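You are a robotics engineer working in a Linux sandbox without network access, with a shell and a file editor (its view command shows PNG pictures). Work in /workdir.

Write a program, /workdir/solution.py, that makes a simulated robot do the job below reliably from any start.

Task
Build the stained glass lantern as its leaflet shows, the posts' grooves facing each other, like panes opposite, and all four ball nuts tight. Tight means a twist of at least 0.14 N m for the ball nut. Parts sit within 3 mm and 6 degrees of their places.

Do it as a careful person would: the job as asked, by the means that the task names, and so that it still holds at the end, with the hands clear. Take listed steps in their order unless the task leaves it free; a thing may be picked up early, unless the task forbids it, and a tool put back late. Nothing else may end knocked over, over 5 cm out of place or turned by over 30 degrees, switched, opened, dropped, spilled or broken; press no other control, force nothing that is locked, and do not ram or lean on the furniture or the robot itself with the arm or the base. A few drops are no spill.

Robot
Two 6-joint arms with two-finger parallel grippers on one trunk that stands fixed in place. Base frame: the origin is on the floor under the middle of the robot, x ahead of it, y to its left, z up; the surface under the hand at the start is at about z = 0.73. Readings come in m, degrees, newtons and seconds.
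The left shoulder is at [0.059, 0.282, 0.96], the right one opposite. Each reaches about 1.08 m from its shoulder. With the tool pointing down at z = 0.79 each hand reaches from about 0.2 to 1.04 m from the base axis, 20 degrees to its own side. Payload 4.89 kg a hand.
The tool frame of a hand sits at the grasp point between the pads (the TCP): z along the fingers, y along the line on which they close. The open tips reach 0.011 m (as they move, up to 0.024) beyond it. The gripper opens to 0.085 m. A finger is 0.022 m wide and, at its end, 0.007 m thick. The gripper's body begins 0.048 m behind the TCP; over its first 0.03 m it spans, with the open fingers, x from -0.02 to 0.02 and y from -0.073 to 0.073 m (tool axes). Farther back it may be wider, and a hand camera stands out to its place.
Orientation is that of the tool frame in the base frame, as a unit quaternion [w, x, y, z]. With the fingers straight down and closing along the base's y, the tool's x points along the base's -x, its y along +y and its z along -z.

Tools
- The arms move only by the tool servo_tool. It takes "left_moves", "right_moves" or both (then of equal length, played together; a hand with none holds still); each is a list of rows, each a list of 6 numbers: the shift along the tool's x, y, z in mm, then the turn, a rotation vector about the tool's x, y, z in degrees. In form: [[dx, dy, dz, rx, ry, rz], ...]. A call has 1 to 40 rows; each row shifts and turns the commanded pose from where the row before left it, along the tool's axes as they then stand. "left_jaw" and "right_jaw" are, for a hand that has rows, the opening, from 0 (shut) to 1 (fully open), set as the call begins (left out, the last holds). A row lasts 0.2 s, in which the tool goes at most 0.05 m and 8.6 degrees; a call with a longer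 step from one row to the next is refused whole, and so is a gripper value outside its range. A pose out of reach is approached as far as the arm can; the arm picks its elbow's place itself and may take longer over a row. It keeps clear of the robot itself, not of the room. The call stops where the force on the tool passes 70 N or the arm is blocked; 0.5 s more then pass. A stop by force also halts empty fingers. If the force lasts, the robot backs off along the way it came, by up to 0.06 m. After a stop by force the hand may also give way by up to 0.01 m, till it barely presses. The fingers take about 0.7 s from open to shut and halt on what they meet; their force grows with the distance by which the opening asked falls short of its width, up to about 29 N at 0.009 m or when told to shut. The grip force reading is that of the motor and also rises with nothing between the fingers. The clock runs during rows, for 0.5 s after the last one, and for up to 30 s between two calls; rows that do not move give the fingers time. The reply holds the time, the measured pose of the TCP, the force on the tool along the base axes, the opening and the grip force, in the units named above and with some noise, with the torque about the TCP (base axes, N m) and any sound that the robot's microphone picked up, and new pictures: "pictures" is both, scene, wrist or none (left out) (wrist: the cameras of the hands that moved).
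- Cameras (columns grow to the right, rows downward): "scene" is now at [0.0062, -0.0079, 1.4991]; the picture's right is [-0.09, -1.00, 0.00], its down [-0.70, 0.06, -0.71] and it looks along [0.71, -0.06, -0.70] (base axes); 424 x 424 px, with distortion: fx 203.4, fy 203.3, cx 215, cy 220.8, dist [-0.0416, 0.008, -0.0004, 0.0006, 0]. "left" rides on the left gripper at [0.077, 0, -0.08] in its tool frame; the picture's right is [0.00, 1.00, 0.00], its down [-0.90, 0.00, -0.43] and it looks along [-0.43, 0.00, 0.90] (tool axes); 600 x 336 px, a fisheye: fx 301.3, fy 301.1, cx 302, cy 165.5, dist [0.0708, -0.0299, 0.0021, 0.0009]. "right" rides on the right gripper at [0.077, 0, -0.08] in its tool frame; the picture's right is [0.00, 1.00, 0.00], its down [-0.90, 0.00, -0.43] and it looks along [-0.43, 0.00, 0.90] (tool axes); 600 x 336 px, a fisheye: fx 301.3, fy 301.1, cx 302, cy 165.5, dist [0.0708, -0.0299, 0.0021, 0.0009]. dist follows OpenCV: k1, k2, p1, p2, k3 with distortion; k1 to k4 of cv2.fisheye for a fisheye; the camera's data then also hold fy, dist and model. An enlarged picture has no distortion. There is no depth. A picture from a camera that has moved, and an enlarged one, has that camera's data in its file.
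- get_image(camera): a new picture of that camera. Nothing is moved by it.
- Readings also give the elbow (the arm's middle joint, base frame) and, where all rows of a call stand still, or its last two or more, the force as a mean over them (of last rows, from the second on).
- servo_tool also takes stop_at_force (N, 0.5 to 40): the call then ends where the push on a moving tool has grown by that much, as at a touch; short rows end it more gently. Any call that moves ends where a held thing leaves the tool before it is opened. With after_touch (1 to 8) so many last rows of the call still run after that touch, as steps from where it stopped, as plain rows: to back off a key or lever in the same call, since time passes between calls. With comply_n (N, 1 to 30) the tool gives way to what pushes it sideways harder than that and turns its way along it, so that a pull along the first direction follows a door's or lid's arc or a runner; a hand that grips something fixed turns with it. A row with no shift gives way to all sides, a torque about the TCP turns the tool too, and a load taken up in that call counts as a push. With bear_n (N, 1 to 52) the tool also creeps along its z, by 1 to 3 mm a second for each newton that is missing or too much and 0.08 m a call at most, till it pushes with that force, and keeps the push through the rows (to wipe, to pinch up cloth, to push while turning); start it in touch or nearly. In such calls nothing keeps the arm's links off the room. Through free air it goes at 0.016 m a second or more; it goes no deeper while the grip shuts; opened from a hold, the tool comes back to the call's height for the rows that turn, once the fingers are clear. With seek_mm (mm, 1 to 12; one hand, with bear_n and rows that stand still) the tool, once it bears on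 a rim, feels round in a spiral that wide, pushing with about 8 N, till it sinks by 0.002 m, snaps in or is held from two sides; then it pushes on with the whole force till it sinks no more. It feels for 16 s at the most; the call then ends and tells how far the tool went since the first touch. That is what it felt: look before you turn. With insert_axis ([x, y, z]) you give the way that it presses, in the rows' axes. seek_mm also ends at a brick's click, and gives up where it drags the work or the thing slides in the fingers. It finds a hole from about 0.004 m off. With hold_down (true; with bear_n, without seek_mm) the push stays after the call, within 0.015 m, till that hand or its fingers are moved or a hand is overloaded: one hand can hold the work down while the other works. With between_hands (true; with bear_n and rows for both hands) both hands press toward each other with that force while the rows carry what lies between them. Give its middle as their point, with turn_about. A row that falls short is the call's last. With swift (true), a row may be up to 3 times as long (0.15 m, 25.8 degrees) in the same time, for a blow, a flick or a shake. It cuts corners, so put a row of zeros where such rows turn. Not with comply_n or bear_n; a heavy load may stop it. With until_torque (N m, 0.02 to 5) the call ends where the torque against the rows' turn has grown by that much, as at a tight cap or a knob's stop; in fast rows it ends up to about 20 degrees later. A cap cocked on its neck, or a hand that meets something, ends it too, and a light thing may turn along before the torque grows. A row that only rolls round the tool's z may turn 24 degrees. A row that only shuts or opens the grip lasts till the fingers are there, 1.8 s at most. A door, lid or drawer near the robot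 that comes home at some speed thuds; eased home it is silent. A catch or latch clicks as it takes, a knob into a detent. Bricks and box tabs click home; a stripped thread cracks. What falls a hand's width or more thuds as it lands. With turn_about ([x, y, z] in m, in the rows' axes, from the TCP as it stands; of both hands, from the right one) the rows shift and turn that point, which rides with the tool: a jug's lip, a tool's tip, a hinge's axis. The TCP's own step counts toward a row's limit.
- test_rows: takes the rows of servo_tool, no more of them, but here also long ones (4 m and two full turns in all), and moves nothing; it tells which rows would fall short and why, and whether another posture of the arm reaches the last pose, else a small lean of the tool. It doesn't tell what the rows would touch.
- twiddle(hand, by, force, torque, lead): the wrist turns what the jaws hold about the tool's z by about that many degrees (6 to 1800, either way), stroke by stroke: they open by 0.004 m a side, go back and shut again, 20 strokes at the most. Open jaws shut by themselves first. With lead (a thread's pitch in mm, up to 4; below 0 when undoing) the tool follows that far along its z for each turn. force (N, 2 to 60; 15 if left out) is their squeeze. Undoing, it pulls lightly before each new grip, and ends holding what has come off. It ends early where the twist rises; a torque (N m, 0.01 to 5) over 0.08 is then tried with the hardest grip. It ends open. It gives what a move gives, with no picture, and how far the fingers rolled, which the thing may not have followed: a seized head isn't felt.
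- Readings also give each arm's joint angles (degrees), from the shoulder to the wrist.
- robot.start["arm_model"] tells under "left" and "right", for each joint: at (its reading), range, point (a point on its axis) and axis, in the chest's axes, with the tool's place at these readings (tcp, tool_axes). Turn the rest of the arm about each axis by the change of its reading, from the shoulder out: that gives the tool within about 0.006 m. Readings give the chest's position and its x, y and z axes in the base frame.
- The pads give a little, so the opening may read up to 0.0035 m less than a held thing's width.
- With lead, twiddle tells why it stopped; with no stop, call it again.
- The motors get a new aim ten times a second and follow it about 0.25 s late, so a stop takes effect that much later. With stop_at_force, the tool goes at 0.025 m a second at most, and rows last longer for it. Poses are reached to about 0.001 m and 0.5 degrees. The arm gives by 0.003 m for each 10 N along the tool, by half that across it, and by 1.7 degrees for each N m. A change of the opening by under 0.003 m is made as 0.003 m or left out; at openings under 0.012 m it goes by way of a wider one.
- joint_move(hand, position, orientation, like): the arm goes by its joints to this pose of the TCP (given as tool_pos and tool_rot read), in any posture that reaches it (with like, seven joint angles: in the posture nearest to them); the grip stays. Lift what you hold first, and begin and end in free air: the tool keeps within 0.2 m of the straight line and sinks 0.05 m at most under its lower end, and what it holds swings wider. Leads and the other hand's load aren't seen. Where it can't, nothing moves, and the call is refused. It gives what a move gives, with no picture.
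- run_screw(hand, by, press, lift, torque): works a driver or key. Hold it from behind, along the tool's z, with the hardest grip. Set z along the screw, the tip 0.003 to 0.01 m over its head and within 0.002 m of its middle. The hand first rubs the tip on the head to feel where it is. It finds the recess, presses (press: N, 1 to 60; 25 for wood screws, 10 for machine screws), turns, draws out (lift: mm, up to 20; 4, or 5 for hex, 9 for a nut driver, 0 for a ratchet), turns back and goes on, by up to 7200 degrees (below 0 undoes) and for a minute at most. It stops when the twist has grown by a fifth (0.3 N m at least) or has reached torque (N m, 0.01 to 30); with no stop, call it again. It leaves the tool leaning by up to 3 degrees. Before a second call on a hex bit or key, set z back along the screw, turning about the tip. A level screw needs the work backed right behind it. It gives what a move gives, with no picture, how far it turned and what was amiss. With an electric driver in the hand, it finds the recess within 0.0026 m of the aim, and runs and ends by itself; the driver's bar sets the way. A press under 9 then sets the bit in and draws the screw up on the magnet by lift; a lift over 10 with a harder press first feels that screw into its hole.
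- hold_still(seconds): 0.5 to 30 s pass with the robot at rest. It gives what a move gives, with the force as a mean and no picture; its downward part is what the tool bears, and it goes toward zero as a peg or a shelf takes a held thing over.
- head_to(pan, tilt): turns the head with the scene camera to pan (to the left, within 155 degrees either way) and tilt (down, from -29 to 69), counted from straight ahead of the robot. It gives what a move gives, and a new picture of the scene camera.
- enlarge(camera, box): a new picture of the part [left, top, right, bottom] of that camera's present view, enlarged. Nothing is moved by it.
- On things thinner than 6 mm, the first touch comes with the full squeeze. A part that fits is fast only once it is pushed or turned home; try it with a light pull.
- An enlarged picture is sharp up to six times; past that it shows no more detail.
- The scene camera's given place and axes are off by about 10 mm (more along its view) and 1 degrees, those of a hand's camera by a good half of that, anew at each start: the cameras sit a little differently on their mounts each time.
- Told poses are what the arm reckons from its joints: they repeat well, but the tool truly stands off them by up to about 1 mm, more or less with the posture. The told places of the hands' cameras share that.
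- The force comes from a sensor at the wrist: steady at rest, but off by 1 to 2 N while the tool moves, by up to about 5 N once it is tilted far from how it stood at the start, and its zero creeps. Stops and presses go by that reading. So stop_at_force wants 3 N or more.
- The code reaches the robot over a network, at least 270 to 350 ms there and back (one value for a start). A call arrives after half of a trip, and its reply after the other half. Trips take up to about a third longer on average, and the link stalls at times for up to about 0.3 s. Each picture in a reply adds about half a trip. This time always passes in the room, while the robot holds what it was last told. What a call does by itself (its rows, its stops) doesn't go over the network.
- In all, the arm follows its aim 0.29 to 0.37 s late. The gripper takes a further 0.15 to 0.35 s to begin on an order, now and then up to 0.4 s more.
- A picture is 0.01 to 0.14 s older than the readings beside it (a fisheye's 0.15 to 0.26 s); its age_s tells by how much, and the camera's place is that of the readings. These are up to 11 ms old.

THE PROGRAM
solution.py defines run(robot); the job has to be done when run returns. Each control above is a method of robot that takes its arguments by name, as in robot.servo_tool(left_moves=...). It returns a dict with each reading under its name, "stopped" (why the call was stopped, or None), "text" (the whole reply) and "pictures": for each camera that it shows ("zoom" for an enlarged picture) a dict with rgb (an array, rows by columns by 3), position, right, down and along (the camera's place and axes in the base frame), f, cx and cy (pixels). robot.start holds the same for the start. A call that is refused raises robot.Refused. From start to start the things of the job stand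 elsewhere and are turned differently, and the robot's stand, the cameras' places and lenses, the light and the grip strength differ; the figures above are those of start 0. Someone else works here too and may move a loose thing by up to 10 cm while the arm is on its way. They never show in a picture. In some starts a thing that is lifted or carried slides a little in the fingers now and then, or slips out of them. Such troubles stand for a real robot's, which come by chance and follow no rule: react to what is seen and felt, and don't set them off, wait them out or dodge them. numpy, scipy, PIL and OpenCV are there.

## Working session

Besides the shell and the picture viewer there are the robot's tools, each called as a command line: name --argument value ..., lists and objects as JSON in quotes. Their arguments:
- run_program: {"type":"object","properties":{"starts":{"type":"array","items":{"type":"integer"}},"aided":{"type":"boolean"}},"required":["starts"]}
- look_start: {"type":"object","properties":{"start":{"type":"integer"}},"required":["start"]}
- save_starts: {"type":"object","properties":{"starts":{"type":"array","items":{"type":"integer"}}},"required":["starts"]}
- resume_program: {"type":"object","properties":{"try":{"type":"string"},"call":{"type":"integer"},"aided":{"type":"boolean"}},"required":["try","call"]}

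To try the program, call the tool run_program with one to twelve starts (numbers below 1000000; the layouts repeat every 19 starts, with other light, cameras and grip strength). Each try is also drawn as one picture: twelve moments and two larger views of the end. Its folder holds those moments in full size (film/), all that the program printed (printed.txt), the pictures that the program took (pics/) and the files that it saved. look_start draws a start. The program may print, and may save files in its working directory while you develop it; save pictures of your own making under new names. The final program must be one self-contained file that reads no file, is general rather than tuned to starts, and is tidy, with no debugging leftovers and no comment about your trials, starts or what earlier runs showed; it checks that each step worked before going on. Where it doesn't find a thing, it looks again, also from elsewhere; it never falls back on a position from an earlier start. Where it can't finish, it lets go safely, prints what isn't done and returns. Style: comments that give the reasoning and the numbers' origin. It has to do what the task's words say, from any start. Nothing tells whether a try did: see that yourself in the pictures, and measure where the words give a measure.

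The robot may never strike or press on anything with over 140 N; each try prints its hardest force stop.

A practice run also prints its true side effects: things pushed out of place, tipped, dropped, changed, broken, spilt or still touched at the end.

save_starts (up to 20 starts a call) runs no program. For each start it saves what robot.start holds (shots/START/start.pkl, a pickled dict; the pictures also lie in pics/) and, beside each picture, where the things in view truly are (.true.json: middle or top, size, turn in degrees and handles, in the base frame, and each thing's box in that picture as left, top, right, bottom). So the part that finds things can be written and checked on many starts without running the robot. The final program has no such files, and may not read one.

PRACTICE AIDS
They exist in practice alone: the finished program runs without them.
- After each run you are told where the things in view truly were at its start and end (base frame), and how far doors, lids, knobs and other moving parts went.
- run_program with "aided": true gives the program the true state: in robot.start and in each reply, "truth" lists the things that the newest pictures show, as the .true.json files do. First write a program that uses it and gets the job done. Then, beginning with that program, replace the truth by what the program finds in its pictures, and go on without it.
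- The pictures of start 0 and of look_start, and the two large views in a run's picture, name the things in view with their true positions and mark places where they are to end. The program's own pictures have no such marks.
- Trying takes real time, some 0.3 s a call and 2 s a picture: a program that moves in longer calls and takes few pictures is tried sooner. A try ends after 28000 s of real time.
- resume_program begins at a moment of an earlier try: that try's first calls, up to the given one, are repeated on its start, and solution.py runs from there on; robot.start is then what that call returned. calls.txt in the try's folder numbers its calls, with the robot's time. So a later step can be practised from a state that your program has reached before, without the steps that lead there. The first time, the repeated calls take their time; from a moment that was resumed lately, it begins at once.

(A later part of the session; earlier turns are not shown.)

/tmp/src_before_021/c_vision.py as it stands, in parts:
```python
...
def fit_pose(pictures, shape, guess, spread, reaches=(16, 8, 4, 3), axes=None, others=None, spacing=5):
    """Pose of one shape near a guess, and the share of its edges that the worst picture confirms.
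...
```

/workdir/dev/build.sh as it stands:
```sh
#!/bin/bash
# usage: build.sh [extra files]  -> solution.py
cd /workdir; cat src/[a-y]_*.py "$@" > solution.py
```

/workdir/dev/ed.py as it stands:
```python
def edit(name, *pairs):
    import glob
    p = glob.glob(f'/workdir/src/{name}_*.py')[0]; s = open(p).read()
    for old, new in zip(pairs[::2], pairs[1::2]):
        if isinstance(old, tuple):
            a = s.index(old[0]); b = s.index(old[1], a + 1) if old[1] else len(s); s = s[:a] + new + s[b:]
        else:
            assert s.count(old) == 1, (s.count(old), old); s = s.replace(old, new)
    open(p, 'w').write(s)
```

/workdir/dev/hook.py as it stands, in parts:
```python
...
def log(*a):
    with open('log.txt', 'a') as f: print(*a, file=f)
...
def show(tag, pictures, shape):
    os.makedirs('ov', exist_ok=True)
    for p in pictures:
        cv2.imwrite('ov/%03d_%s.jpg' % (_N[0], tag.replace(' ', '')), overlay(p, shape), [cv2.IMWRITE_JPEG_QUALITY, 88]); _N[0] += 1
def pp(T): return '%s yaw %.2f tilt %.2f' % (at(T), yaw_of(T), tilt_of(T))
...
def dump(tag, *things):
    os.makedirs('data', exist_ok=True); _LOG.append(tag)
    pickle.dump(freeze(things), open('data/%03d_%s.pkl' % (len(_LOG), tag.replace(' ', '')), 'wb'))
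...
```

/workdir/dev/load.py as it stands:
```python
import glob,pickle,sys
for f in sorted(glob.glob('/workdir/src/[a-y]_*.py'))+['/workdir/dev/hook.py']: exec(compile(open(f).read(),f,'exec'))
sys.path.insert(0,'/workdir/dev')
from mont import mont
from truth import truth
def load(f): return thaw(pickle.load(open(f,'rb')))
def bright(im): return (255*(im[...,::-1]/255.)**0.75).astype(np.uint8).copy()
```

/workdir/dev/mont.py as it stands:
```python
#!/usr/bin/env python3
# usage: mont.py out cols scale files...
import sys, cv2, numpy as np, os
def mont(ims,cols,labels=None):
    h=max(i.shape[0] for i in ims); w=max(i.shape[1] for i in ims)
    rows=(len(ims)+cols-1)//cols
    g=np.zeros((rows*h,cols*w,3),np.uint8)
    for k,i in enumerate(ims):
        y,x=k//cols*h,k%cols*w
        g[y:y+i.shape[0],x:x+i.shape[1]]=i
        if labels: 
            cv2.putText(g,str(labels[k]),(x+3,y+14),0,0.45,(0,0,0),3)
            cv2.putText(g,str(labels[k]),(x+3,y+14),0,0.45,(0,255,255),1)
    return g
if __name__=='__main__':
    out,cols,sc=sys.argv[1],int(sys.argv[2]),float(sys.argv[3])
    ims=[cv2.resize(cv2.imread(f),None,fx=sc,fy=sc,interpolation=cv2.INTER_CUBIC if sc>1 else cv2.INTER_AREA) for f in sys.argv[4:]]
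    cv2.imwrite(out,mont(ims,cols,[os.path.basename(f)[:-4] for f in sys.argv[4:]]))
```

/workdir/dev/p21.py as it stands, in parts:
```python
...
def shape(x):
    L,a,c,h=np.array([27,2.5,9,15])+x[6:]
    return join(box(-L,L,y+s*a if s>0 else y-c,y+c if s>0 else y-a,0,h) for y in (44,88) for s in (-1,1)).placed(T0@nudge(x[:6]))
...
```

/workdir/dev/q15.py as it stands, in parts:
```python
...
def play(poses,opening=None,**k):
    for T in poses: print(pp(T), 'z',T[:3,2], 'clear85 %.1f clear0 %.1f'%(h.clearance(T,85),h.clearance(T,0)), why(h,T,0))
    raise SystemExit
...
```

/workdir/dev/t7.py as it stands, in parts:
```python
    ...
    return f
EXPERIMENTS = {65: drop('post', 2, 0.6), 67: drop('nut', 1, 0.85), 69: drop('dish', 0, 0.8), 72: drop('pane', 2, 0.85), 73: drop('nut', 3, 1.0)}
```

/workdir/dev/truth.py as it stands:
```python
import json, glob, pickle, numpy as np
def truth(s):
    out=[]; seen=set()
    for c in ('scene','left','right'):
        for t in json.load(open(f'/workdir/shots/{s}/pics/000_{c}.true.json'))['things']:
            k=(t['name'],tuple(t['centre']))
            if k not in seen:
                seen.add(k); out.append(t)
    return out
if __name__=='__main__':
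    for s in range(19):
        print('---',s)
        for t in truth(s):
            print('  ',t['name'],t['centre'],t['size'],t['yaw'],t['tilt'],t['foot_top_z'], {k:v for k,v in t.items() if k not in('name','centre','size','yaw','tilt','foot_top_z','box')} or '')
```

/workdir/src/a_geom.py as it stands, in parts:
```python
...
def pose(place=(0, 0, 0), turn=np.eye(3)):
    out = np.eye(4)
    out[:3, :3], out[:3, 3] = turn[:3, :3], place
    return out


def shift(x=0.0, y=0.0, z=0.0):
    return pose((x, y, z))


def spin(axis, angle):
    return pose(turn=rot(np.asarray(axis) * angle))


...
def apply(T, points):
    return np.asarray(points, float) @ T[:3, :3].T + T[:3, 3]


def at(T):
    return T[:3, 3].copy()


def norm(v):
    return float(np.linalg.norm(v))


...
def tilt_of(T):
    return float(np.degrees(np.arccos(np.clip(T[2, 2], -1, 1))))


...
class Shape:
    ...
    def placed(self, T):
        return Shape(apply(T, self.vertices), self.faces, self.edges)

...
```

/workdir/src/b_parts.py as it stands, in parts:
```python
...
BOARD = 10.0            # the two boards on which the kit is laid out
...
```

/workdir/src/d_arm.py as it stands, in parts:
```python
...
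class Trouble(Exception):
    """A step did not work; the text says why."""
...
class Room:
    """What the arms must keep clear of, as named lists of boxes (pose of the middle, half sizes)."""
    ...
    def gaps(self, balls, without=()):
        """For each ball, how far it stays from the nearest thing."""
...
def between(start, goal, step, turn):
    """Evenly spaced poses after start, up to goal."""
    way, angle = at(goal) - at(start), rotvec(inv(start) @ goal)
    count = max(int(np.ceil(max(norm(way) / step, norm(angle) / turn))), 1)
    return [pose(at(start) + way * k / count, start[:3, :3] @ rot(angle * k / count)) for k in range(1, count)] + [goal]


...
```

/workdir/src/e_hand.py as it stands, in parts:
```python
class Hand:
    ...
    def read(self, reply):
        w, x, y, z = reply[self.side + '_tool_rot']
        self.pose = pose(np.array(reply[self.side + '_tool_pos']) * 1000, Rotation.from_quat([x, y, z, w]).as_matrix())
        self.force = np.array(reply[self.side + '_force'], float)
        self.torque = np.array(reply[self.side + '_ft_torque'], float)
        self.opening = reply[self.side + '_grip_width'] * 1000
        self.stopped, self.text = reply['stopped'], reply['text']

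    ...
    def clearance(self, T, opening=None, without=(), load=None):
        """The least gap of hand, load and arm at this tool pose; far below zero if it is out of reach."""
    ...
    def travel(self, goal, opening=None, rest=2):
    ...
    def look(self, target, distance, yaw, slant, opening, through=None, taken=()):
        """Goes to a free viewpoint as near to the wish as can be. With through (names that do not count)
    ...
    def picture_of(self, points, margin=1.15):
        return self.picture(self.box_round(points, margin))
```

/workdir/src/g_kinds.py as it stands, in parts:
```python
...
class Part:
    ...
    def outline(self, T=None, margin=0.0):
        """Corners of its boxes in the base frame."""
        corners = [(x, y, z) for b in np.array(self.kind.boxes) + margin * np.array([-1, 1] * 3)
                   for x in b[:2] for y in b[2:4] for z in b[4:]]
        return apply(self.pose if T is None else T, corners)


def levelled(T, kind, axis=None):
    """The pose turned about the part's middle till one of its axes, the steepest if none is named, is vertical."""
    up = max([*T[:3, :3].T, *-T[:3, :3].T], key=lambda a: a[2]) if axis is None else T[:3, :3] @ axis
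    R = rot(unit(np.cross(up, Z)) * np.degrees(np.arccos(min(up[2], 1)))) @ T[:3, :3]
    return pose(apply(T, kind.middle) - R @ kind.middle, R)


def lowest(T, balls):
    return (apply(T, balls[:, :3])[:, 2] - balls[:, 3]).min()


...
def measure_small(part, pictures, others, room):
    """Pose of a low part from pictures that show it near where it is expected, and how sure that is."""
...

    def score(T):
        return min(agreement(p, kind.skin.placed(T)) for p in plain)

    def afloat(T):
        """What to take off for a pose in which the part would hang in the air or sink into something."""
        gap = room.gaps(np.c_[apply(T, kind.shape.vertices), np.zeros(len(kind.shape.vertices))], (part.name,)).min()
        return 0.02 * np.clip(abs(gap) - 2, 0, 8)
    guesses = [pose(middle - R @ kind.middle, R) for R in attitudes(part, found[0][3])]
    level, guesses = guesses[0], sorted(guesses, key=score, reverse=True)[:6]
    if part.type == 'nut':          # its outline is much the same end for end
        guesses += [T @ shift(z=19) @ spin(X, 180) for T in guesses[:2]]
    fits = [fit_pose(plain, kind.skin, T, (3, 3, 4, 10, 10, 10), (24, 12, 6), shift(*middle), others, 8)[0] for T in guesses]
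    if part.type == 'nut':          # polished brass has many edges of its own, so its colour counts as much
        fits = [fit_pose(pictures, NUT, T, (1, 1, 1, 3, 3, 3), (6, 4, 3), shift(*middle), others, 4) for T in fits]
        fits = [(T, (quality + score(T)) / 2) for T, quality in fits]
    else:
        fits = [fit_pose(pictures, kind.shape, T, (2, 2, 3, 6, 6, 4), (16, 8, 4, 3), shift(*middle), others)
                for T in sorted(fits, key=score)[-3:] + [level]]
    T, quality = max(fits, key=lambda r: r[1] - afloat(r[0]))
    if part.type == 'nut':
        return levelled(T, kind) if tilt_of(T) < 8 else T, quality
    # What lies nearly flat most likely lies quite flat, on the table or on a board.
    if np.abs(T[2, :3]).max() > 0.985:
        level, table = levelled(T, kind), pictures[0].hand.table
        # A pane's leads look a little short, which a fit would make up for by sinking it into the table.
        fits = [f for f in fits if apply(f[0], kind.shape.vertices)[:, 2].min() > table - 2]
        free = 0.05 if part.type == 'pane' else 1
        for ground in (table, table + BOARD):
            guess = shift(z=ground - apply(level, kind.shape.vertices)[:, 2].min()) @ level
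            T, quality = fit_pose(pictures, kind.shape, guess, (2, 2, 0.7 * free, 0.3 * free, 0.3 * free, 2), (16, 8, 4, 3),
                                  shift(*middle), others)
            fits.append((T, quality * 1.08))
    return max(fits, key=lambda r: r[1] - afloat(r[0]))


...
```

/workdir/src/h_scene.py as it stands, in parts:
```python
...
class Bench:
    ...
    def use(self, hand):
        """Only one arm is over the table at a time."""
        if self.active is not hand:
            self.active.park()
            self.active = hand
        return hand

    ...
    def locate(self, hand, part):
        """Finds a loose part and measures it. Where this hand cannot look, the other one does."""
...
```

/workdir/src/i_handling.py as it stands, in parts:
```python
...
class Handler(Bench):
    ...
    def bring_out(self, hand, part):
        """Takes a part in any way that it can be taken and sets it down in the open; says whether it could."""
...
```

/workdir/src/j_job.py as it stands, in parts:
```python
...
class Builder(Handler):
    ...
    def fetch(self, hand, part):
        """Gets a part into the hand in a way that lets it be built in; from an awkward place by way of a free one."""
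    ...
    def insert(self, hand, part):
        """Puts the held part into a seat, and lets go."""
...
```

```bash
cd /workdir && python3 - <<'E'
import sys
sys.path.insert(0,'dev')
from ed import edit
edit('e', ("    def route(self, goal, opening=None, margin=15.0):", "        if ends[1] < -1:"),
'''    def gap(self, T, opening):
        """The clearance while the fingers go to an opening: as they shut, they grow narrower but reach farther."""
        return min(self.clearance(T, o) for o in {round(self.opening), round(self.opening if opening is None else opening)})

    def route(self, goal, opening=None, margin=15.0):
        """A clear way to the goal: straight, over the top, or by way of the open space before the robot."""
        start = self.pose
        ends = [min(self.gap(T, opening), margin) - 1 for T in (start, goal)]
''',
"""            if all(self.clearance(T, opening) >= min(margin, *(gap + 0.1 * norm((at(T) - at(end))[:2])
                                                               for gap, end in zip(ends, (start, goal))))""",
"""            if all(self.gap(T, opening) >= min(margin, *(gap + 0.1 * norm((at(T) - at(end))[:2])
                                                         for gap, end in zip(ends, (start, goal))))""",
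("        if self.play(poses + [goal] * rest, opening):", "    def rise_clear"),
'''        # Where the way is tight the hand goes by feel: at speed it cuts corners and would not stop in time.
        tight = [min(self.gap(T, opening) for T in between(a, b, 18, 8.5)) < 10 for a, b in zip([self.pose] + poses, poses)]
        for by_feel, rows in groupby(zip(tight, poses), lambda row: row[0]):
            leg = [T for _, T in rows]
            log(' tight leg', len(leg), pp(leg[-1])) if by_feel else None
            if self.play(leg + leg[-1:] * rest, opening, **{'stop_at_force': 12} if by_feel else {}):
                raise Trouble(f'the {self.side} hand was stopped on its way: {self.stopped}')

''',
"self.travel(self.parking, 85, rest=0)", "self.travel(self.parking, 85)")
E
sed -n 1,25p src/a_geom.py; cat src/f_survey.py | sed -n 1,125p
```

```text
from collections import namedtuple
from contextlib import suppress
from copy import copy
from functools import lru_cache
from itertools import product

import cv2
import numpy as np
from scipy.spatial.transform import Rotation

# ---------------------------------------------------------------- geometry
# Lengths are in mm and angles in degrees throughout. A pose is a 4 x 4 matrix.

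X, Y, Z = np.eye(3)


def rot(vector):
    """Rotation matrix of a rotation vector."""
    return cv2.Rodrigues(np.radians(np.asarray(vector, float)))[0]


def rotvec(matrix):
    return Rotation.from_matrix(matrix[:3, :3]).as_rotvec(degrees=True)




# ---------------------------------------------------------------- finding things by their colour

def tints(rgb):
    """Per pixel: log red/green, log green/blue and log green. Shade changes only the last;
    the 45 makes up for the cameras' darkening of dark tones."""
    logs = np.log(cv2.GaussianBlur(rgb.astype(np.float32), (0, 0), 1.2) + 45)
    return np.dstack([logs[..., 0] - logs[..., 1], logs[..., 1] - logs[..., 2], logs[..., 1]])


def table_tint(pictures):
    """The table's colour as one camera sees it: it fills most of the pictures and is yellower than walls and floor."""
    pixels = np.vstack([tints(p.rgb)[::6, ::6, :2].reshape(-1, 2) for p in pictures])
    guess = np.median(pixels[pixels[:, 1] > np.percentile(pixels[:, 1], 45)], axis=0)
    return np.median(pixels[(np.abs(pixels - guess) < (0.06, 0.1)).all(1)], axis=0)


def against_table(picture):
    """The tints less those of the lit table in the same picture, which takes out cast and exposure."""
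    out = tints(picture.rgb) - np.r_[picture.hand.wood, 0].astype(np.float32)
    pixels = out[::4, ::4].reshape(-1, 3)
    wood = pixels[(np.abs(pixels[:, :2]) < (0.06, 0.1)).all(1), 2]
    wood = wood if len(wood) > 0.04 * len(pixels) else pixels[:, 2] - 0.3       # else paper or wall fills it
    out[..., 2] -= np.median(wood[wood > np.percentile(wood, 80) - 0.2])
    return out


def ramp(value, zero, one):
    return np.clip((value - zero) / (one - zero), 0, 1)


# How much a pixel looks like each material. Measured against the table: brass (0.07, 0.6, -0.2), in a
# highlight (0.05, 0.35, 0.4); roof (-0.64, 0.75, 0); base (-0.21, -0.31, -0.6); posts and frame
# (0.12, 0.23, -0.2); wax and paper (-0.12, -0.2, 0.4); ivory glass (-0.08, -0.1, 0.34); boards (0, -0.02, -0.35).
MATERIALS = {
    'brass': lambda a, b, l: ramp(a, -0.15, -0.05) * ramp(b, 0.15, 0.28) * ramp(b - 2.5 * a, 0.08, 0.2),
    'green': lambda a, b, l: ramp(a, -0.15, -0.35) * ramp(b, 0, 0.2),
    'navy': lambda a, b, l: ramp(a, -0.1, -0.16) * ramp(b, -0.15, -0.23) * ramp(l, -0.2, -0.4),
    'beech': lambda a, b, l: ramp(a, 0.04, 0.085) * ramp(b, 0.06, 0.14) * ramp(b - 2.5 * a, 0.25, 0.1),
    'white': lambda a, b, l: ramp(b, -0.08, -0.14) * ramp(l, 0, 0.2),
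    'board': lambda a, b, l: ramp(l, -0.12, -0.25) * ramp(a, -0.14, -0.1),
    'grey': lambda a, b, l: ramp(a + b, -0.18, -0.24),
    'wood': lambda a, b, l: ramp(a + b, -0.24, -0.18) * ramp(l, -0.85, -0.7),
    'glass': lambda a, b, l: np.max([ramp(np.abs(a), 0.08, 0.14), ramp(np.abs(b), 0.12, 0.22), ramp(l, 0.14, 0.26)], axis=0),
    'bare': lambda a, b, l: ramp(np.abs(a), 0.08, 0.06) * ramp(np.abs(b), 0.18, 0.14) * ramp(l, -0.3, -0.24),
}


class Overview:
    """Pictures of the table, laid out flat as maps. Rows run along x and columns along y."""

    def __init__(self, pictures, middle=(680, -150), reach=610, step=2.0):
        self.pictures, self.tints, self.step = pictures, [against_table(p) for p in pictures], step
        self.xs, self.ys = (np.arange(m - reach, m + reach, step) for m in middle[:2])
        self.grid = np.stack(np.meshgrid(self.xs, self.ys, indexing='ij'), -1)
        self.free = [1 - cv2.resize(silhouette(p, apply(inv(p.hand.mount), p.own.vertices), p.own.faces), p.rgb.shape[1::-1])
                     for p in pictures]

    def hide(self, boxes, margin=3.0):
        """Takes no more notice of what these boxes cover in the pictures."""
        for T, half in boxes:
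            corners = apply(T, (half + margin) * [(x, y, z) for x, y in CORNERS for z in (-1, 1)])
            for picture, free in zip(self.pictures, self.free):
                uv = np.clip(picture.project(corners), -3e4, 3e4)
                cv2.fillConvexPoly(free, cv2.convexHull(uv.astype(np.int32)), 0)

    def layer(self, material, height):
        """Map of a material at a height over the table, each spot from the picture that looks
        straightest down on it; and where any picture shows it."""
        points = np.dstack([self.grid, np.full(self.grid.shape[:2], TABLE + height)]).reshape(-1, 3)
        out, nearest = np.zeros(self.grid.shape[:2], np.float32), np.full(self.grid.shape[:2], np.inf)
        for picture, tint, free in zip(self.pictures, self.tints, self.free):
            u, v = picture.project(points).T.reshape(2, *out.shape).astype(np.float32)
            away = np.linalg.norm(self.grid - at(picture.camera)[:2], axis=2)
            use = (cv2.remap(free, u, v, cv2.INTER_NEAREST) > 0) & (away < nearest)
            share = cv2.blur(MATERIALS[material](*cv2.split(tint)), (3, 3))
            out[use], nearest[use] = cv2.remap(share, u, v, cv2.INTER_LINEAR)[use], away[use]
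        return out, np.isfinite(nearest)

    def spots(self, material, heights, pattern, size, yaws, least=0.45):
        """(score, x, y, yaw) of the places where a pattern fits best. pattern(x, y) gives where the
        material has to be and where it must not be; the score is the difference of the two shares."""
        image = np.mean([self.layer(material, h)[0] for h in heights], axis=0)
        span = np.arange(-(size // self.step), size // self.step + 1) * self.step
        local = np.stack(np.meshgrid(span, span, indexing='ij'), -1)
        scores = []
        for yaw in yaws:
            inside, outside = pattern(*np.moveaxis(local @ rot(Z * yaw)[:2, :2], -1, 0))
            kernel = (inside / inside.sum() - outside / outside.sum()).astype(np.float32)
            scores.append(cv2.filter2D(image, -1, kernel, borderType=cv2.BORDER_CONSTANT))
        best, found = cv2.GaussianBlur(np.max(scores, axis=0), (0, 0), 0.7), []
        while best.max() > least:
            i, j = np.unravel_index(best.argmax(), best.shape)
            found.append((float(best[i, j]), *self.grid[i, j], yaws[np.argmax([s[i, j] for s in scores])]))
            best[np.linalg.norm(self.grid - self.grid[i, j], axis=2) < 0.8 * size] = 0
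        return found


def discs(inner, gap, outer):
    return lambda x, y: (np.hypot(x, y) < inner, (np.hypot(x, y) > gap) & (np.hypot(x, y) < outer))


def squares(hole, half, rim, longer=0.0):
    def pattern(x, y):
        m = np.maximum(np.abs(x) - longer, np.abs(y))
        return (m > hole + 2) & (m < half - 2), (m < hole - 2) | ((m > half + 3) & (m < half + rim))
    return pattern


def post_row(x, y):
    away = np.hypot(x, np.abs(np.abs(y) - PITCH) - PITCH / 2)
    return away < 9, (away > 16) & (away < 28)


def post_square(x, y):
    m = np.maximum(np.abs(x), np.abs(y))
    return np.maximum(np.abs(np.abs(x) - ROD_AT), np.abs(np.abs(y) - ROD_AT)) < 9, (m > 60) & (m < 72)


# For each kind of part: material, heights, pattern, the pattern's radius, the turns to try.
LOOKS = {
    'base': ('navy', [16], squares(-9, 66, 20), 120, range(0, 90, 5)),
    'framed base': ('beech', [NUT_Z], squares(31, 59, 14), 102, range(0, 90, 5)),
    'posted base': ('beech', [FRAME_Z], post_square, 102, range(0, 90, 5)),
```

```bash
cd /workdir && sed -n 125,140p src/f_survey.py; sed -i 's/^from itertools import product/from itertools import groupby, product/' src/a_geom.py; grep -l "light: it slipped\|light: dropped" runs/*/printed.txt; grep -c "" /dev/null; for k in dish light post pane frame nut roof; do echo $k $(cat runs/01[89]_*/printed.txt runs/02*/printed.txt | grep -c "^$k.*\(slipped\|are empty\)"); done; ls -d runs/01[89]_* runs/02* | wc -l; grep -h -B1 "slipped out" runs/01[89]_*/log.txt runs/02*/log.txt | grep TROUBLE | cut -c1-90
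```

```text
    'posted base': ('beech', [FRAME_Z], post_square, 102, range(0, 90, 5)),
    'frame': ('beech', [29], squares(31, 59, 14), 102, range(0, 90, 5)),
    'tray': ('board', [BOARD], squares(-99, 104.5, 45, 30.5), 234, range(0, 180, 3)),
    'roof': ('green', [22], squares(-9, 32, 14), 64, range(0, 90, 8)),
    'light': ('white', [18], discs(16, 27, 36), 36, [0]),
    'dish': ('brass', [12], discs(21, 28, 36), 36, [0]),
    'nut': ('brass', [13], discs(9, 17, 24), 24, [0]),
    'rack': ('beech', [20, 45, 70, 95, 116], post_row, 96, range(-90, 90, 3)),
    'standing post': ('beech', [20, 45, 70, 95, 116], discs(9, 17, 26), 26, [0]),
    'post': ('beech', [18], squares(-99, 10, 14, 45), 74, range(0, 180, 4)),
    'pane': ('glass', [8], squares(-99, 38.5, 14, 15.5), 86, range(0, 180, 4)),
}


def room_limits(overview):
    """The table's back and right edge, where the walls are, and the foot line of each leaflet."""
runs/022_start68/printed.txt
runs/023_start80/printed.txt
0
dish 5
light 1
post 4
pane 11
frame 2
nut 12
roof 1
60
TROUBLE post 2 it slipped out of the fingers [605.2 174.  998.3] yaw 93.08 tilt 179.89
TROUBLE post 3 it slipped out of the fingers [606.8 132.6 887.3] yaw 93.08 tilt 179.64
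TROUBLE frame it slipped out of the fingers [ 738.1 -207.   944.1] yaw -90.32 tilt 179.38
TROUBLE dish it slipped out of the fingers [ 706.3 -263.2  795.9] yaw 122.87 tilt 179.59
TROUBLE pane 4 it slipped out of the fingers [731.3 132.1 884.1] yaw 175.30 tilt 179.74
TROUBLE nut 4 it slipped out of the fingers [ 689.8 -171.9  946.9] yaw 117.53 tilt 165.70
TROUBLE pane 1 it slipped out of the fingers [372.4  43.6 770. ] yaw 110.11 tilt 179.54
TROUBLE nut 3 it slipped out of the fingers [ 454.6 -333.2  794.7] yaw -150.72 tilt 147.81
TROUBLE roof it slipped out of the fingers [ 549.  -235.3  829. ] yaw 126.86 tilt 165.26
TROUBLE pane 3 it slipped out of the fingers [742.2 204.  881.9] yaw 9.18 tilt 179.08
TROUBLE pane 1 it slipped out of the fingers [ 466.1   10.9 1053.8] yaw -119.83 tilt 116.0
TROUBLE pane 3 it slipped out of the fingers [697.9 185.2 792.5] yaw 161.70 tilt 179.54
TROUBLE pane 2 it slipped out of the fingers [662.9 181.7 883.6] yaw 174.27 tilt 177.70
TROUBLE nut 1 it slipped out of the fingers [ 577.9 -385.7  850.2] yaw -121.21 tilt 169.19
TROUBLE nut 2 it slipped out of the fingers [ 486.  -451.9  795.6] yaw -147.31 tilt 169.11
TROUBLE nut 4 it slipped out of the fingers [ 696.9 -418.7  850. ] yaw 29.32 tilt 170.72
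TROUBLE frame it slipped out of the fingers [797.3 -27.2 919.3] yaw -102.34 tilt 179.33
TROUBLE nut 1 it slipped out of the fingers [331.7  56.8 950.4] yaw -147.95 tilt 179.74
TROUBLE pane 1 it slipped out of the fingers [ 609.8  260.4 1000.3] yaw 174.95 tilt 179.35
TROUBLE pane 1 it slipped out of the fingers [393.8 105.9 866.5] yaw -134.82 tilt 157.82
TROUBLE pane 1 it slipped out of the fingers [386.5  54.1 946.2] yaw 81.60 tilt 141.19
TROUBLE dish it slipped out of the fingers [705.7 -20.5 921.7] yaw -178.51 tilt 179.51
TROUBLE dish it slipped out of the fingers [ 556.4 -168.3  902.3] yaw 169.45 tilt 179.64
TROUBLE post 1 it slipped out of the fingers [667.6 237.7 988.7] yaw -65.35 tilt 179.74
TROUBLE dish it slipped out of the fingers [ 714.7 -311.3  915.2] yaw 84.27 tilt 163.57
TROUBLE dish it slipped out of the fingers [ 715.1 -309.5  794. ] yaw 165.98 tilt 163.23
TROUBLE post 1 it slipped out of the fingers [721.5 287.4 886.8] yaw -93.24 tilt 179.89
TROUBLE nut 1 it slipped out of the fingers [ 946.9 -401.3  795.5] yaw -16.82 tilt 169.13
TROUBLE light it slipped out of the fingers [ 821.3 -450.3  814.4] yaw 153.65 tilt 179.89
```

```bash
cd /workdir && ls runs/022_start68/ov | grep -i "light\|spot" | head -20 | tr '\n' ' '; grep -n -A12 "EXPERIMENT drop" runs/022_start68/log.txt | cut -c1-150;  python3 - <<'E'
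import glob,cv2,numpy as np,sys
exec(open('/workdir/dev/load.py').read())
ims=[]
for r in ('023_start76','023_start79','023_start81','023_start82'):
    f=sorted(glob.glob(f'runs/{r}/data/*m_light*'))[0]; part,P,*_=load(f)
    ims+= [cv2.resize(p.rgb[...,::-1],(360,360)) for p in P]
cv2.imwrite('/tmp/m.png',np.vstack([np.hstack(ims[:4]),np.hstack(ims[4:])]))
E
```

```text
016_light.jpg 017_light.jpg 018_f_light.jpg 019_h_light.jpg 020_spot.jpg 021_spot.jpg 022_light.jpg 023_light.jpg 024_f_light.jpg 025_h_light.jpg 027_h_light.jpg 028_h_light.jpg 031_f_light.jpg 33:EXPERIMENT drop [627.57 -94.49 919.64] yaw 0.13 tilt 0.12
34-TROUBLE light dropped for a test [627.5 -94.4 949.8] yaw -179.43 tilt 179.77
35-##### light
36- spot light [ 627.47 -100.49  733.5 ] yaw 0.00 tilt 0.00
37-measure light [ 628.19 -101.59  731.57] yaw -1.99 tilt 0.21 q 0.94 moved [ 0.71 -1.1  -1.93] 0.6s
38- follow light q 0.98 [-0.07 -0.09  0.76] [ 0.08  0.05 -0.01]
39- short 0.3 (38.2, 0, 4) False
40- close_on #121 light tool [ 628.7 -101.8  762.7] yaw -91.78 tilt 179.53 held [0.05 0.   0.56] F [ 0.   0.7 -0.4] T [-100.   20.   10.] open 38.0 
41- held light q 0.93 [ 0.01 -0.06 -0.35] [ 0.24 -0.13  0.01] open 38.0
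42- lantern q 0.91 [ 0.37  0.03 -0.13] [-0.06 -0.04  0.01]
43- held light q 0.88 [ 0.12 -0.05 -0.1 ] [ 0.18  0.21 -0.02] open 38.0
44- held light q 0.91 [-0.13  0.03  0.13] [-0.15 -0.22 -0.01] open 38.0
45- lantern q 0.86 [-0.24 -0.3   0.03] [ 0.03 -0.02 -0.01]
```

View /tmp/m.png

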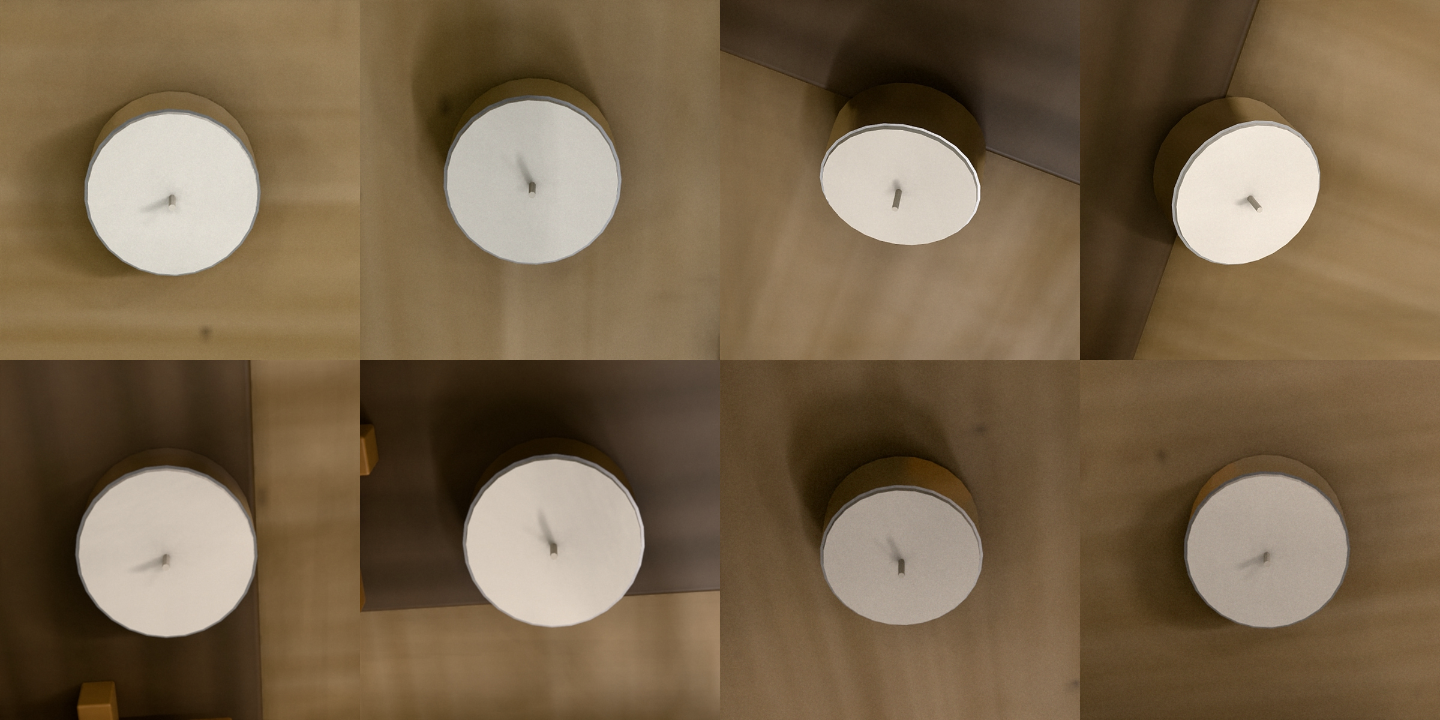

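```bash
cd /workdir && python3 - <<'E'
import sys
sys.path.insert(0,'dev')
from ed import edit
edit('g', ("    def afloat(T):", "    guesses = [pose(middle"),
'''    def doubt(T):
        """What to take off for a pose in which the part would hang in the air or sink into something,
        and for an overturned dish: all edges that it shows, an upright one shows too."""
        gap = room.gaps(np.c_[apply(T, kind.shape.vertices), np.zeros(len(kind.shape.vertices))], (part.name,)).min()
        return 0.02 * np.clip(abs(gap) - 2, 0, 8) + 0.25 * (part.type == 'dish' and tilt_of(T) > 150)
''',
"""        fits = [fit_pose(pictures, kind.shape, T, (2, 2, 3, 6, 6, 4), (16, 8, 4, 3), shift(*middle), others)
                for T in sorted(fits, key=score)[-3:] + [level]]
    T, quality = max(fits, key=lambda r: r[1] - afloat(r[0]))""",
"""        guesses = sorted(fits, key=score)[-3:] + [level]
        if part.type == 'dish' and part.astray:     # its outline is the same either way up
            guesses += [overturned(T, kind) for T in guesses]
        fits = [fit_pose(pictures, kind.shape, T, (2, 2, 3, 6, 6, 4), (16, 8, 4, 3), shift(*middle), others) for T in guesses]
    T, quality = max(fits, key=lambda r: r[1] - doubt(r[0]))""",
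"    return max(fits, key=lambda r: r[1] - afloat(r[0]))", "    return max(fits, key=lambda r: r[1] - doubt(r[0]))",
"def lowest(T, balls):", '''def overturned(T, kind):
    return T @ shift(z=kind.shape.vertices[:, 2].max()) @ spin(X, 180)


def lowest(T, balls):''')
s=open('dev/t7.py').read()
s=s[:s.index('EXPERIMENTS =')]+'''def topple(kind, tilts):
    """lays a part down at these tilts, one after the other, then treats it as fallen"""
    def f(b, parts):
        if parts[0].type == 'dish':
            part = getattr(b, kind); k = part.kind; old = k.tilts; b.locate(b.use(b.right), part)
            for t in tilts:
                k.tilts = [t]; log('EXPERIMENT topple', t, b.bring_out(b.right, part), pp(part.pose))
            k.tilts = old; part.lost = True
            P = []
            for yaw in (0, 90, 180):
                b.right.look(apply(part.pose, k.middle), 240, yaw, 20, 85); P.append(b.right.picture_of(part.outline(margin=22)))
            dump('toppled', part, P); show('toppled', P, k.shape.placed(part.pose))
            if kind == 'roof':
                b.fetch(b.right, part); raise Trouble('experiment over')
        if parts[0].type == {'dish': 'light', 'light': 'post'}.get(kind): raise Trouble('experiment over')
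    return f
EXPERIMENTS = {57: topple('dish', [90]), 60: topple('dish', [90, 180]), 61: topple('light', [90]), 37: topple('light', [90, 180]), 36: topple('roof', [110])}
'''
open('dev/t7.py','w').write(s)
E
dev/build.sh dev/hook.py dev/t7.py && cat > dev/q16.py <<'E'
exec(open('/workdir/dev/load.py').read())
for f in sorted(glob.glob('runs/023_start69/data/*m_dish*'))+sorted(glob.glob('runs/023_start79/data/*m_dish*'))+sorted(glob.glob('runs/023_start77/data/*m_dish*')):
    part,P,others,things=load(f); room=Room(); room.things=things
    part.astray=True
    T,q=measure_small(part,P,others,room); print(f,pp(T),'%.2f'%q)
E
python3 dev/q16.py
```

```text
runs/023_start69/data/008_m_dish.pkl [ 527.22 -345.87  740.9 ] yaw -1.82 tilt 0.18 0.96
runs/023_start69/data/012_m_dish.pkl [ 544.04 -261.21  750.68] yaw 0.41 tilt 179.86 0.98
runs/023_start69/data/014_m_dish.pkl [ 544.27 -261.45  750.75] yaw 0.35 tilt 179.75 0.98
runs/023_start69/data/027_m_dish.pkl [ 557.32 -156.27  763.3 ] yaw 3.56 tilt 177.67 0.82
runs/023_start69/data/030_m_dish.pkl [ 557.42 -156.23  762.89] yaw -1.30 tilt 179.02 0.92
runs/023_start69/data/033_m_dish.pkl [ 557.7  -156.12  762.5 ] yaw 1.01 tilt 179.33 0.98
runs/023_start69/data/044_m_dish.pkl [ 557.6  -156.14  762.76] yaw -3.15 tilt 178.28 0.94
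runs/023_start69/data/047_m_dish.pkl [ 557.49 -156.06  763.44] yaw 1.79 tilt 178.83 0.97
runs/023_start69/data/050_m_dish.pkl [ 557.67 -156.06  762.37] yaw -3.52 tilt 178.38 0.92
runs/023_start69/data/061_m_dish.pkl [ 557.53 -156.12  763.77] yaw 0.58 tilt 179.66 0.89
runs/023_start69/data/064_m_dish.pkl [ 557.76 -156.15  763.38] yaw 1.77 tilt 178.70 0.95
runs/023_start69/data/067_m_dish.pkl [ 557.72 -156.09  763.57] yaw 1.08 tilt 178.25 0.83
runs/023_start69/data/078_m_dish.pkl [ 557.4  -156.26  762.23] yaw -0.18 tilt 178.22 0.98
runs/023_start69/data/081_m_dish.pkl [ 557.29 -156.2   762.74] yaw 1.45 tilt 178.58 0.94
runs/023_start69/data/084_m_dish.pkl [ 557.41 -156.25  763.49] yaw 1.41 tilt 179.88 0.91
runs/023_start79/data/018_m_dish.pkl [ 721.92 -311.4   737.34] yaw -5.10 tilt 16.29 0.85
runs/023_start79/data/021_m_dish.pkl [ 723.02 -309.79  737.69] yaw 1.25 tilt 16.58 0.90
runs/023_start79/data/023_m_dish.pkl [ 723.66 -309.14  737.26] yaw 1.63 tilt 16.93 0.84
runs/023_start77/data/008_m_dish.pkl [ 547.94 -415.67  730.26] yaw 3.00 tilt 0.10 0.98
runs/023_start77/data/011_m_dish.pkl [355.94 -43.46 741.32] yaw -57.21 tilt 148.98 0.72
runs/023_start77/data/013_m_dish.pkl [357.52 -40.85 741.78] yaw 0.59 tilt 179.90 0.95
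```

```bash
cd /workdir && grep -n -A14 "##### dish" runs/023_start77/log.txt | cut -c1-150 | head -24; o=runs/023_start77/ov; ls $o | grep dish | head -14 | tr '\n' ' '; python3 dev/mont.py /tmp/m.png 4 0.6 $(ls $o/*dish* | sed -n 5,12p)
```

```text
10:##### dish
11-measure dish [ 547.94 -415.67  730.26] yaw 3.44 tilt 0.09 q 0.97 moved [-0.06 -1.67 -6.09] 0.4s
12- follow dish q 0.87 [-0.09  0.37  0.08] [0.26 0.07 0.41]
13- short 1.4 (46.2, np.float64(0.9250863482371221), 5) False
14- close_on #76 dish tool [ 549.5 -414.2  753.7] yaw -131.32 tilt 169.19 held [ 0.43  0.   -0.02] F [ 0.4 -1.1  0.9] T [170.  50. -20.] open 45.6 
15- held dish q 0.81 [ 0.04 -0.12 -0.26] [0.13 0.08 0.02] open 45.6
16- lower #83 [357.77 -40.56 730.8 ] yaw 59.85 tilt 0.04 tool [357.43 -38.12 754.11] yaw -74.98 tilt 169.01
17-measure dish [355.99 -43.52 741.41] yaw -57.73 tilt 148.98 q 0.70 moved [-1.78 -2.95 11.09] 0.3s
18- follow dish q 0.36 [0.75 0.93 0.23] [-0.03  0.01 -0.03]
19-!! close_on the dish is no longer where it was
20-TROUBLE dish the dish is no longer where it was [378.2  -7.2 788.1] yaw -120.54 tilt 135.21
21:##### dish
22-measure dish [357.54 -40.81 730.59] yaw 1.13 tilt 0.04 q 0.95 moved [  1.55   2.7  -10.82] 1.1s
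23- follow dish q 0.88 [ 0.2  -0.4  -0.28] [-0.2  -0.08  0.12]
24- short -0.4 (46.2, 0, 4) False
25- close_on #103 dish tool [357.7 -40.9 755.8] yaw 151.40 tilt 179.77 held [-0.11  0.   -0.21] F [-0.1 -0.9  0. ] T [150. -20.   0.] open 45.6 
26- held dish q 0.82 [-0.01 -0.14  0.01] [ 0.04 -0.33  0.  ] open 45.6
27- lantern q 0.91 [-0.31  0.09  0.13] [ 0.04  0.04 -0.  ]
28- held dish q 0.85 [ 0.19  0.04 -0.19] [-0.11  0.16  0.03] open 45.6
29- held dish q 0.90 [ 0.32 -0.03 -0.45] [-0.01  0.08 -0.01] open 45.6
30- lantern q 0.97 [ 0.12 -0.16  0.14] [-0.02 -0.01 -0.06]
31- aim #112 [-0.13  0.48  9.84] [0.14 0.03 0.18] F [ 0.1 -1.1 -0.3] T [170.  10. -10.] open 45.6 
32- sink #123 to -3.0 [ 0.04 -0.22  0.34] [0.14 0.03 0.18] F [ 0.  -1.6  0.4] T [220. -50.   0.] open 45.6 STOP
33- lantern q 0.98 [ 0.08  0.01 -0.13] [-0.01 -0.02  0.06]
004_dish.jpg 005_dish.jpg 006_f_dish.jpg 007_h_dish.jpg 008_dish.jpg 009_dish.jpg 010_f_dish.jpg 011_dish.jpg 012_dish.jpg 013_f_dish.jpg 014_h_dish.jpg 016_h_dish.jpg 017_h_dish.jpg 020_f_dish.jpg 
```

View /tmp/m.png

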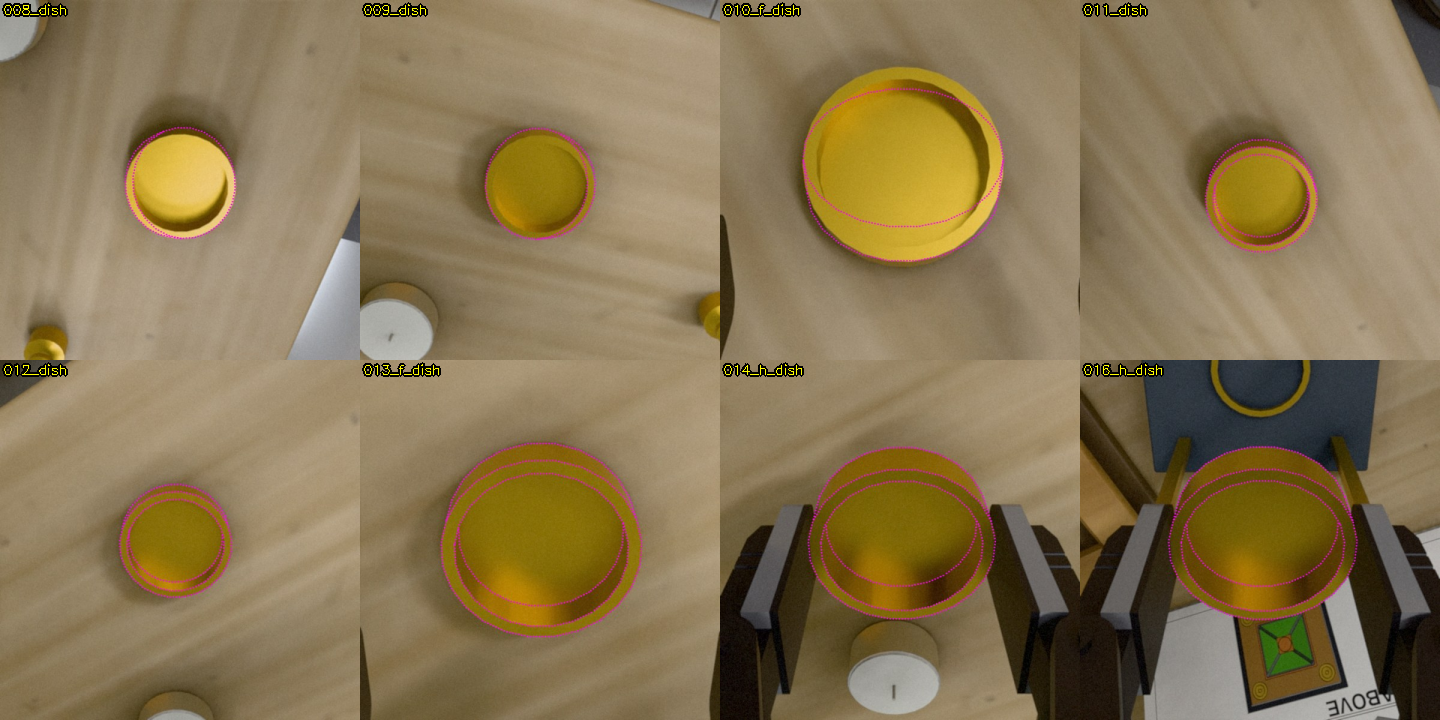

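```bash
cd /workdir && python3 - <<'E'
import sys
sys.path.insert(0,'dev')
from ed import edit
edit('g', "(part.type == 'dish' and tilt_of(T) > 150)", "(part.type == 'dish' and tilt_of(T) > 110)",
"""        guesses = sorted(fits, key=score)[-3:] + [level]
        if part.type == 'dish' and part.astray:     # its outline is the same either way up
            guesses += [overturned(T, kind) for T in guesses]
""", """        guesses = [U for T in sorted(fits, key=score)[-3:] + [level] for U in either_way(T)]
""",
"    def doubt(T):", """    def either_way(T):
        return [T] + [overturned(T, kind)] * (part.type == 'dish' and part.astray)

    def doubt(T):""",
("    # What lies nearly flat most likely", "    return max(fits, key=lambda r: r[1] - doubt(r[0]))\n\n\ndef measure_post"),
'''    # What lies nearly flat most likely lies quite flat, on the table or on a board. A round part's outline hardly tells its tilt.
    levels = [levelled(T, kind)] if np.abs(T[2, :3]).max() > 0.985 else []
    levels += either_way(shift(*apply(T, kind.middle) - kind.middle)) if part.type in ('dish', 'light') else []
    table, free = pictures[0].hand.table, 0.05 if part.type == 'pane' else 1
    # A pane's leads look a little short, which a fit would make up for by sinking it into the table.
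    fits = [f for f in fits if not levels or apply(f[0], kind.shape.vertices)[:, 2].min() > table - 2]
    for level, ground in product(levels, (table, table + BOARD)):
        guess = shift(z=ground - apply(level, kind.shape.vertices)[:, 2].min()) @ level
        T, quality = fit_pose(pictures, kind.shape, guess, (2, 2, 0.7 * free, 0.3 * free, 0.3 * free, 2), (16, 8, 4, 3),
                              shift(*middle), others)
        fits.append((T, quality * 1.08))
''')
E
cat > dev/q16.py <<'E'
exec(open('/workdir/dev/load.py').read())
from multiprocessing import Pool
def job(f):
    part,P,others,things=load(f); room=Room(); room.things=things
    out=[]
    for a in (part.astray, True):
        part.astray=a
        T,q=measure_small(part,P,others,room); out.append('z %.1f tilt %.0f q %.2f'%(T[2,3],tilt_of(T),q))
    return f[5:], out, tilt_of(T), q
fs=sorted(glob.glob('runs/02[1-3]_*/data/*m_dish*')+glob.glob('runs/02[1-3]_*/data/*m_light*'))
with Pool(4) as p:
    R=p.map(job,fs)
print(len(R))
for f,o,t,q in R:
    if t>3 or q<0.8: print(f,o)
E
nproc; python3 dev/q16.py
```

```text
2
138
021_start45/data/009_m_dish.pkl ['z 739.9 tilt 25 q 0.84', 'z 740.0 tilt 25 q 0.79']
021_start47/data/022_m_light.pkl ['z 737.6 tilt 18 q 0.94', 'z 737.6 tilt 18 q 0.94']
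021_start49/data/013_m_dish.pkl ['z 741.1 tilt 0 q 0.78', 'z 741.1 tilt 0 q 0.78']
021_start51/data/037_m_light.pkl ['z 731.5 tilt 0 q 0.00', 'z 731.5 tilt 0 q 0.00']
021_start53/data/023_m_light.pkl ['z 737.8 tilt 19 q 0.89', 'z 737.8 tilt 19 q 0.88']
021_start55/data/019_m_light.pkl ['z 738.4 tilt 21 q 0.86', 'z 738.4 tilt 21 q 0.86']
021_start55/data/021_m_light.pkl ['z 738.4 tilt 21 q 0.00', 'z 738.4 tilt 21 q 0.00']
021_start62/data/017_m_light.pkl ['z 743.0 tilt 4 q 0.67', 'z 743.0 tilt 4 q 0.67']
021_start64/data/013_m_dish.pkl ['z 741.2 tilt 25 q 0.88', 'z 741.2 tilt 25 q 0.88']
022_start68/data/009_m_dish.pkl ['z 741.2 tilt 0 q 0.80', 'z 741.2 tilt 0 q 0.80']
022_start69/data/027_m_dish.pkl ['z 875.6 tilt 0 q 0.00', 'z 875.6 tilt 0 q 0.00']
022_start69/data/036_m_dish.pkl ['z 875.6 tilt 0 q 0.00', 'z 875.6 tilt 0 q 0.00']
022_start69/data/045_m_dish.pkl ['z 875.6 tilt 0 q 0.00', 'z 875.6 tilt 0 q 0.00']
022_start69/data/054_m_dish.pkl ['z 875.6 tilt 0 q 0.00', 'z 875.6 tilt 0 q 0.00']
022_start72/data/023_m_light.pkl ['z 738.5 tilt 17 q 0.80', 'z 738.5 tilt 17 q 0.80']
022_start74/data/017_m_light.pkl ['z 738.7 tilt 21 q 0.98', 'z 738.7 tilt 21 q 0.99']
023_start69/data/012_m_dish.pkl ['z 750.7 tilt 180 q 0.98', 'z 750.7 tilt 180 q 0.98']
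023_start69/data/014_m_dish.pkl ['z 750.7 tilt 180 q 0.98', 'z 750.7 tilt 180 q 0.98']
023_start69/data/027_m_dish.pkl ['z 763.3 tilt 178 q 0.82', 'z 763.3 tilt 178 q 0.82']
023_start69/data/030_m_dish.pkl ['z 762.9 tilt 179 q 0.92', 'z 762.9 tilt 179 q 0.92']
023_start69/data/033_m_dish.pkl ['z 762.5 tilt 179 q 0.98', 'z 762.5 tilt 179 q 0.98']
023_start69/data/044_m_dish.pkl ['z 762.8 tilt 178 q 0.94', 'z 762.8 tilt 178 q 0.94']
023_start69/data/047_m_dish.pkl ['z 763.4 tilt 179 q 0.97', 'z 763.4 tilt 179 q 0.97']
023_start69/data/050_m_dish.pkl ['z 762.4 tilt 178 q 0.92', 'z 762.4 tilt 178 q 0.92']
023_start69/data/061_m_dish.pkl ['z 763.8 tilt 180 q 0.89', 'z 763.8 tilt 180 q 0.89']
023_start69/data/064_m_dish.pkl ['z 763.4 tilt 179 q 0.95', 'z 763.4 tilt 179 q 0.95']
023_start69/data/067_m_dish.pkl ['z 763.6 tilt 178 q 0.83', 'z 763.6 tilt 178 q 0.83']
023_start69/data/078_m_dish.pkl ['z 762.2 tilt 178 q 0.98', 'z 762.2 tilt 178 q 0.98']
023_start69/data/081_m_dish.pkl ['z 762.7 tilt 179 q 0.94', 'z 762.7 tilt 179 q 0.94']
023_start69/data/084_m_dish.pkl ['z 763.5 tilt 180 q 0.91', 'z 763.5 tilt 180 q 0.91']
023_start72/data/023_m_light.pkl ['z 738.2 tilt 19 q 0.89', 'z 738.2 tilt 19 q 0.89']
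023_start77/data/011_m_dish.pkl ['z 742.1 tilt 180 q 1.01', 'z 742.1 tilt 180 q 1.01']
023_start79/data/018_m_dish.pkl ['z 737.3 tilt 16 q 0.85', 'z 737.3 tilt 16 q 0.85']
023_start79/data/021_m_dish.pkl ['z 737.7 tilt 17 q 0.90', 'z 737.7 tilt 17 q 0.90']
023_start79/data/023_m_dish.pkl ['z 737.3 tilt 17 q 0.84', 'z 737.3 tilt 17 q 0.84']
023_start79/data/032_m_light.pkl ['z 739.1 tilt 24 q 0.88', 'z 739.1 tilt 24 q 0.88']
023_start80/data/010_m_dish.pkl ['z 746.6 tilt 0 q 0.75', 'z 746.6 tilt 0 q 0.75']
023_start80/data/012_m_dish.pkl ['z 746.2 tilt 1 q 0.57', 'z 746.2 tilt 1 q 0.57']
023_start80/data/024_m_light.pkl ['z 737.6 tilt 0 q 0.75', 'z 737.6 tilt 0 q 0.75']
```

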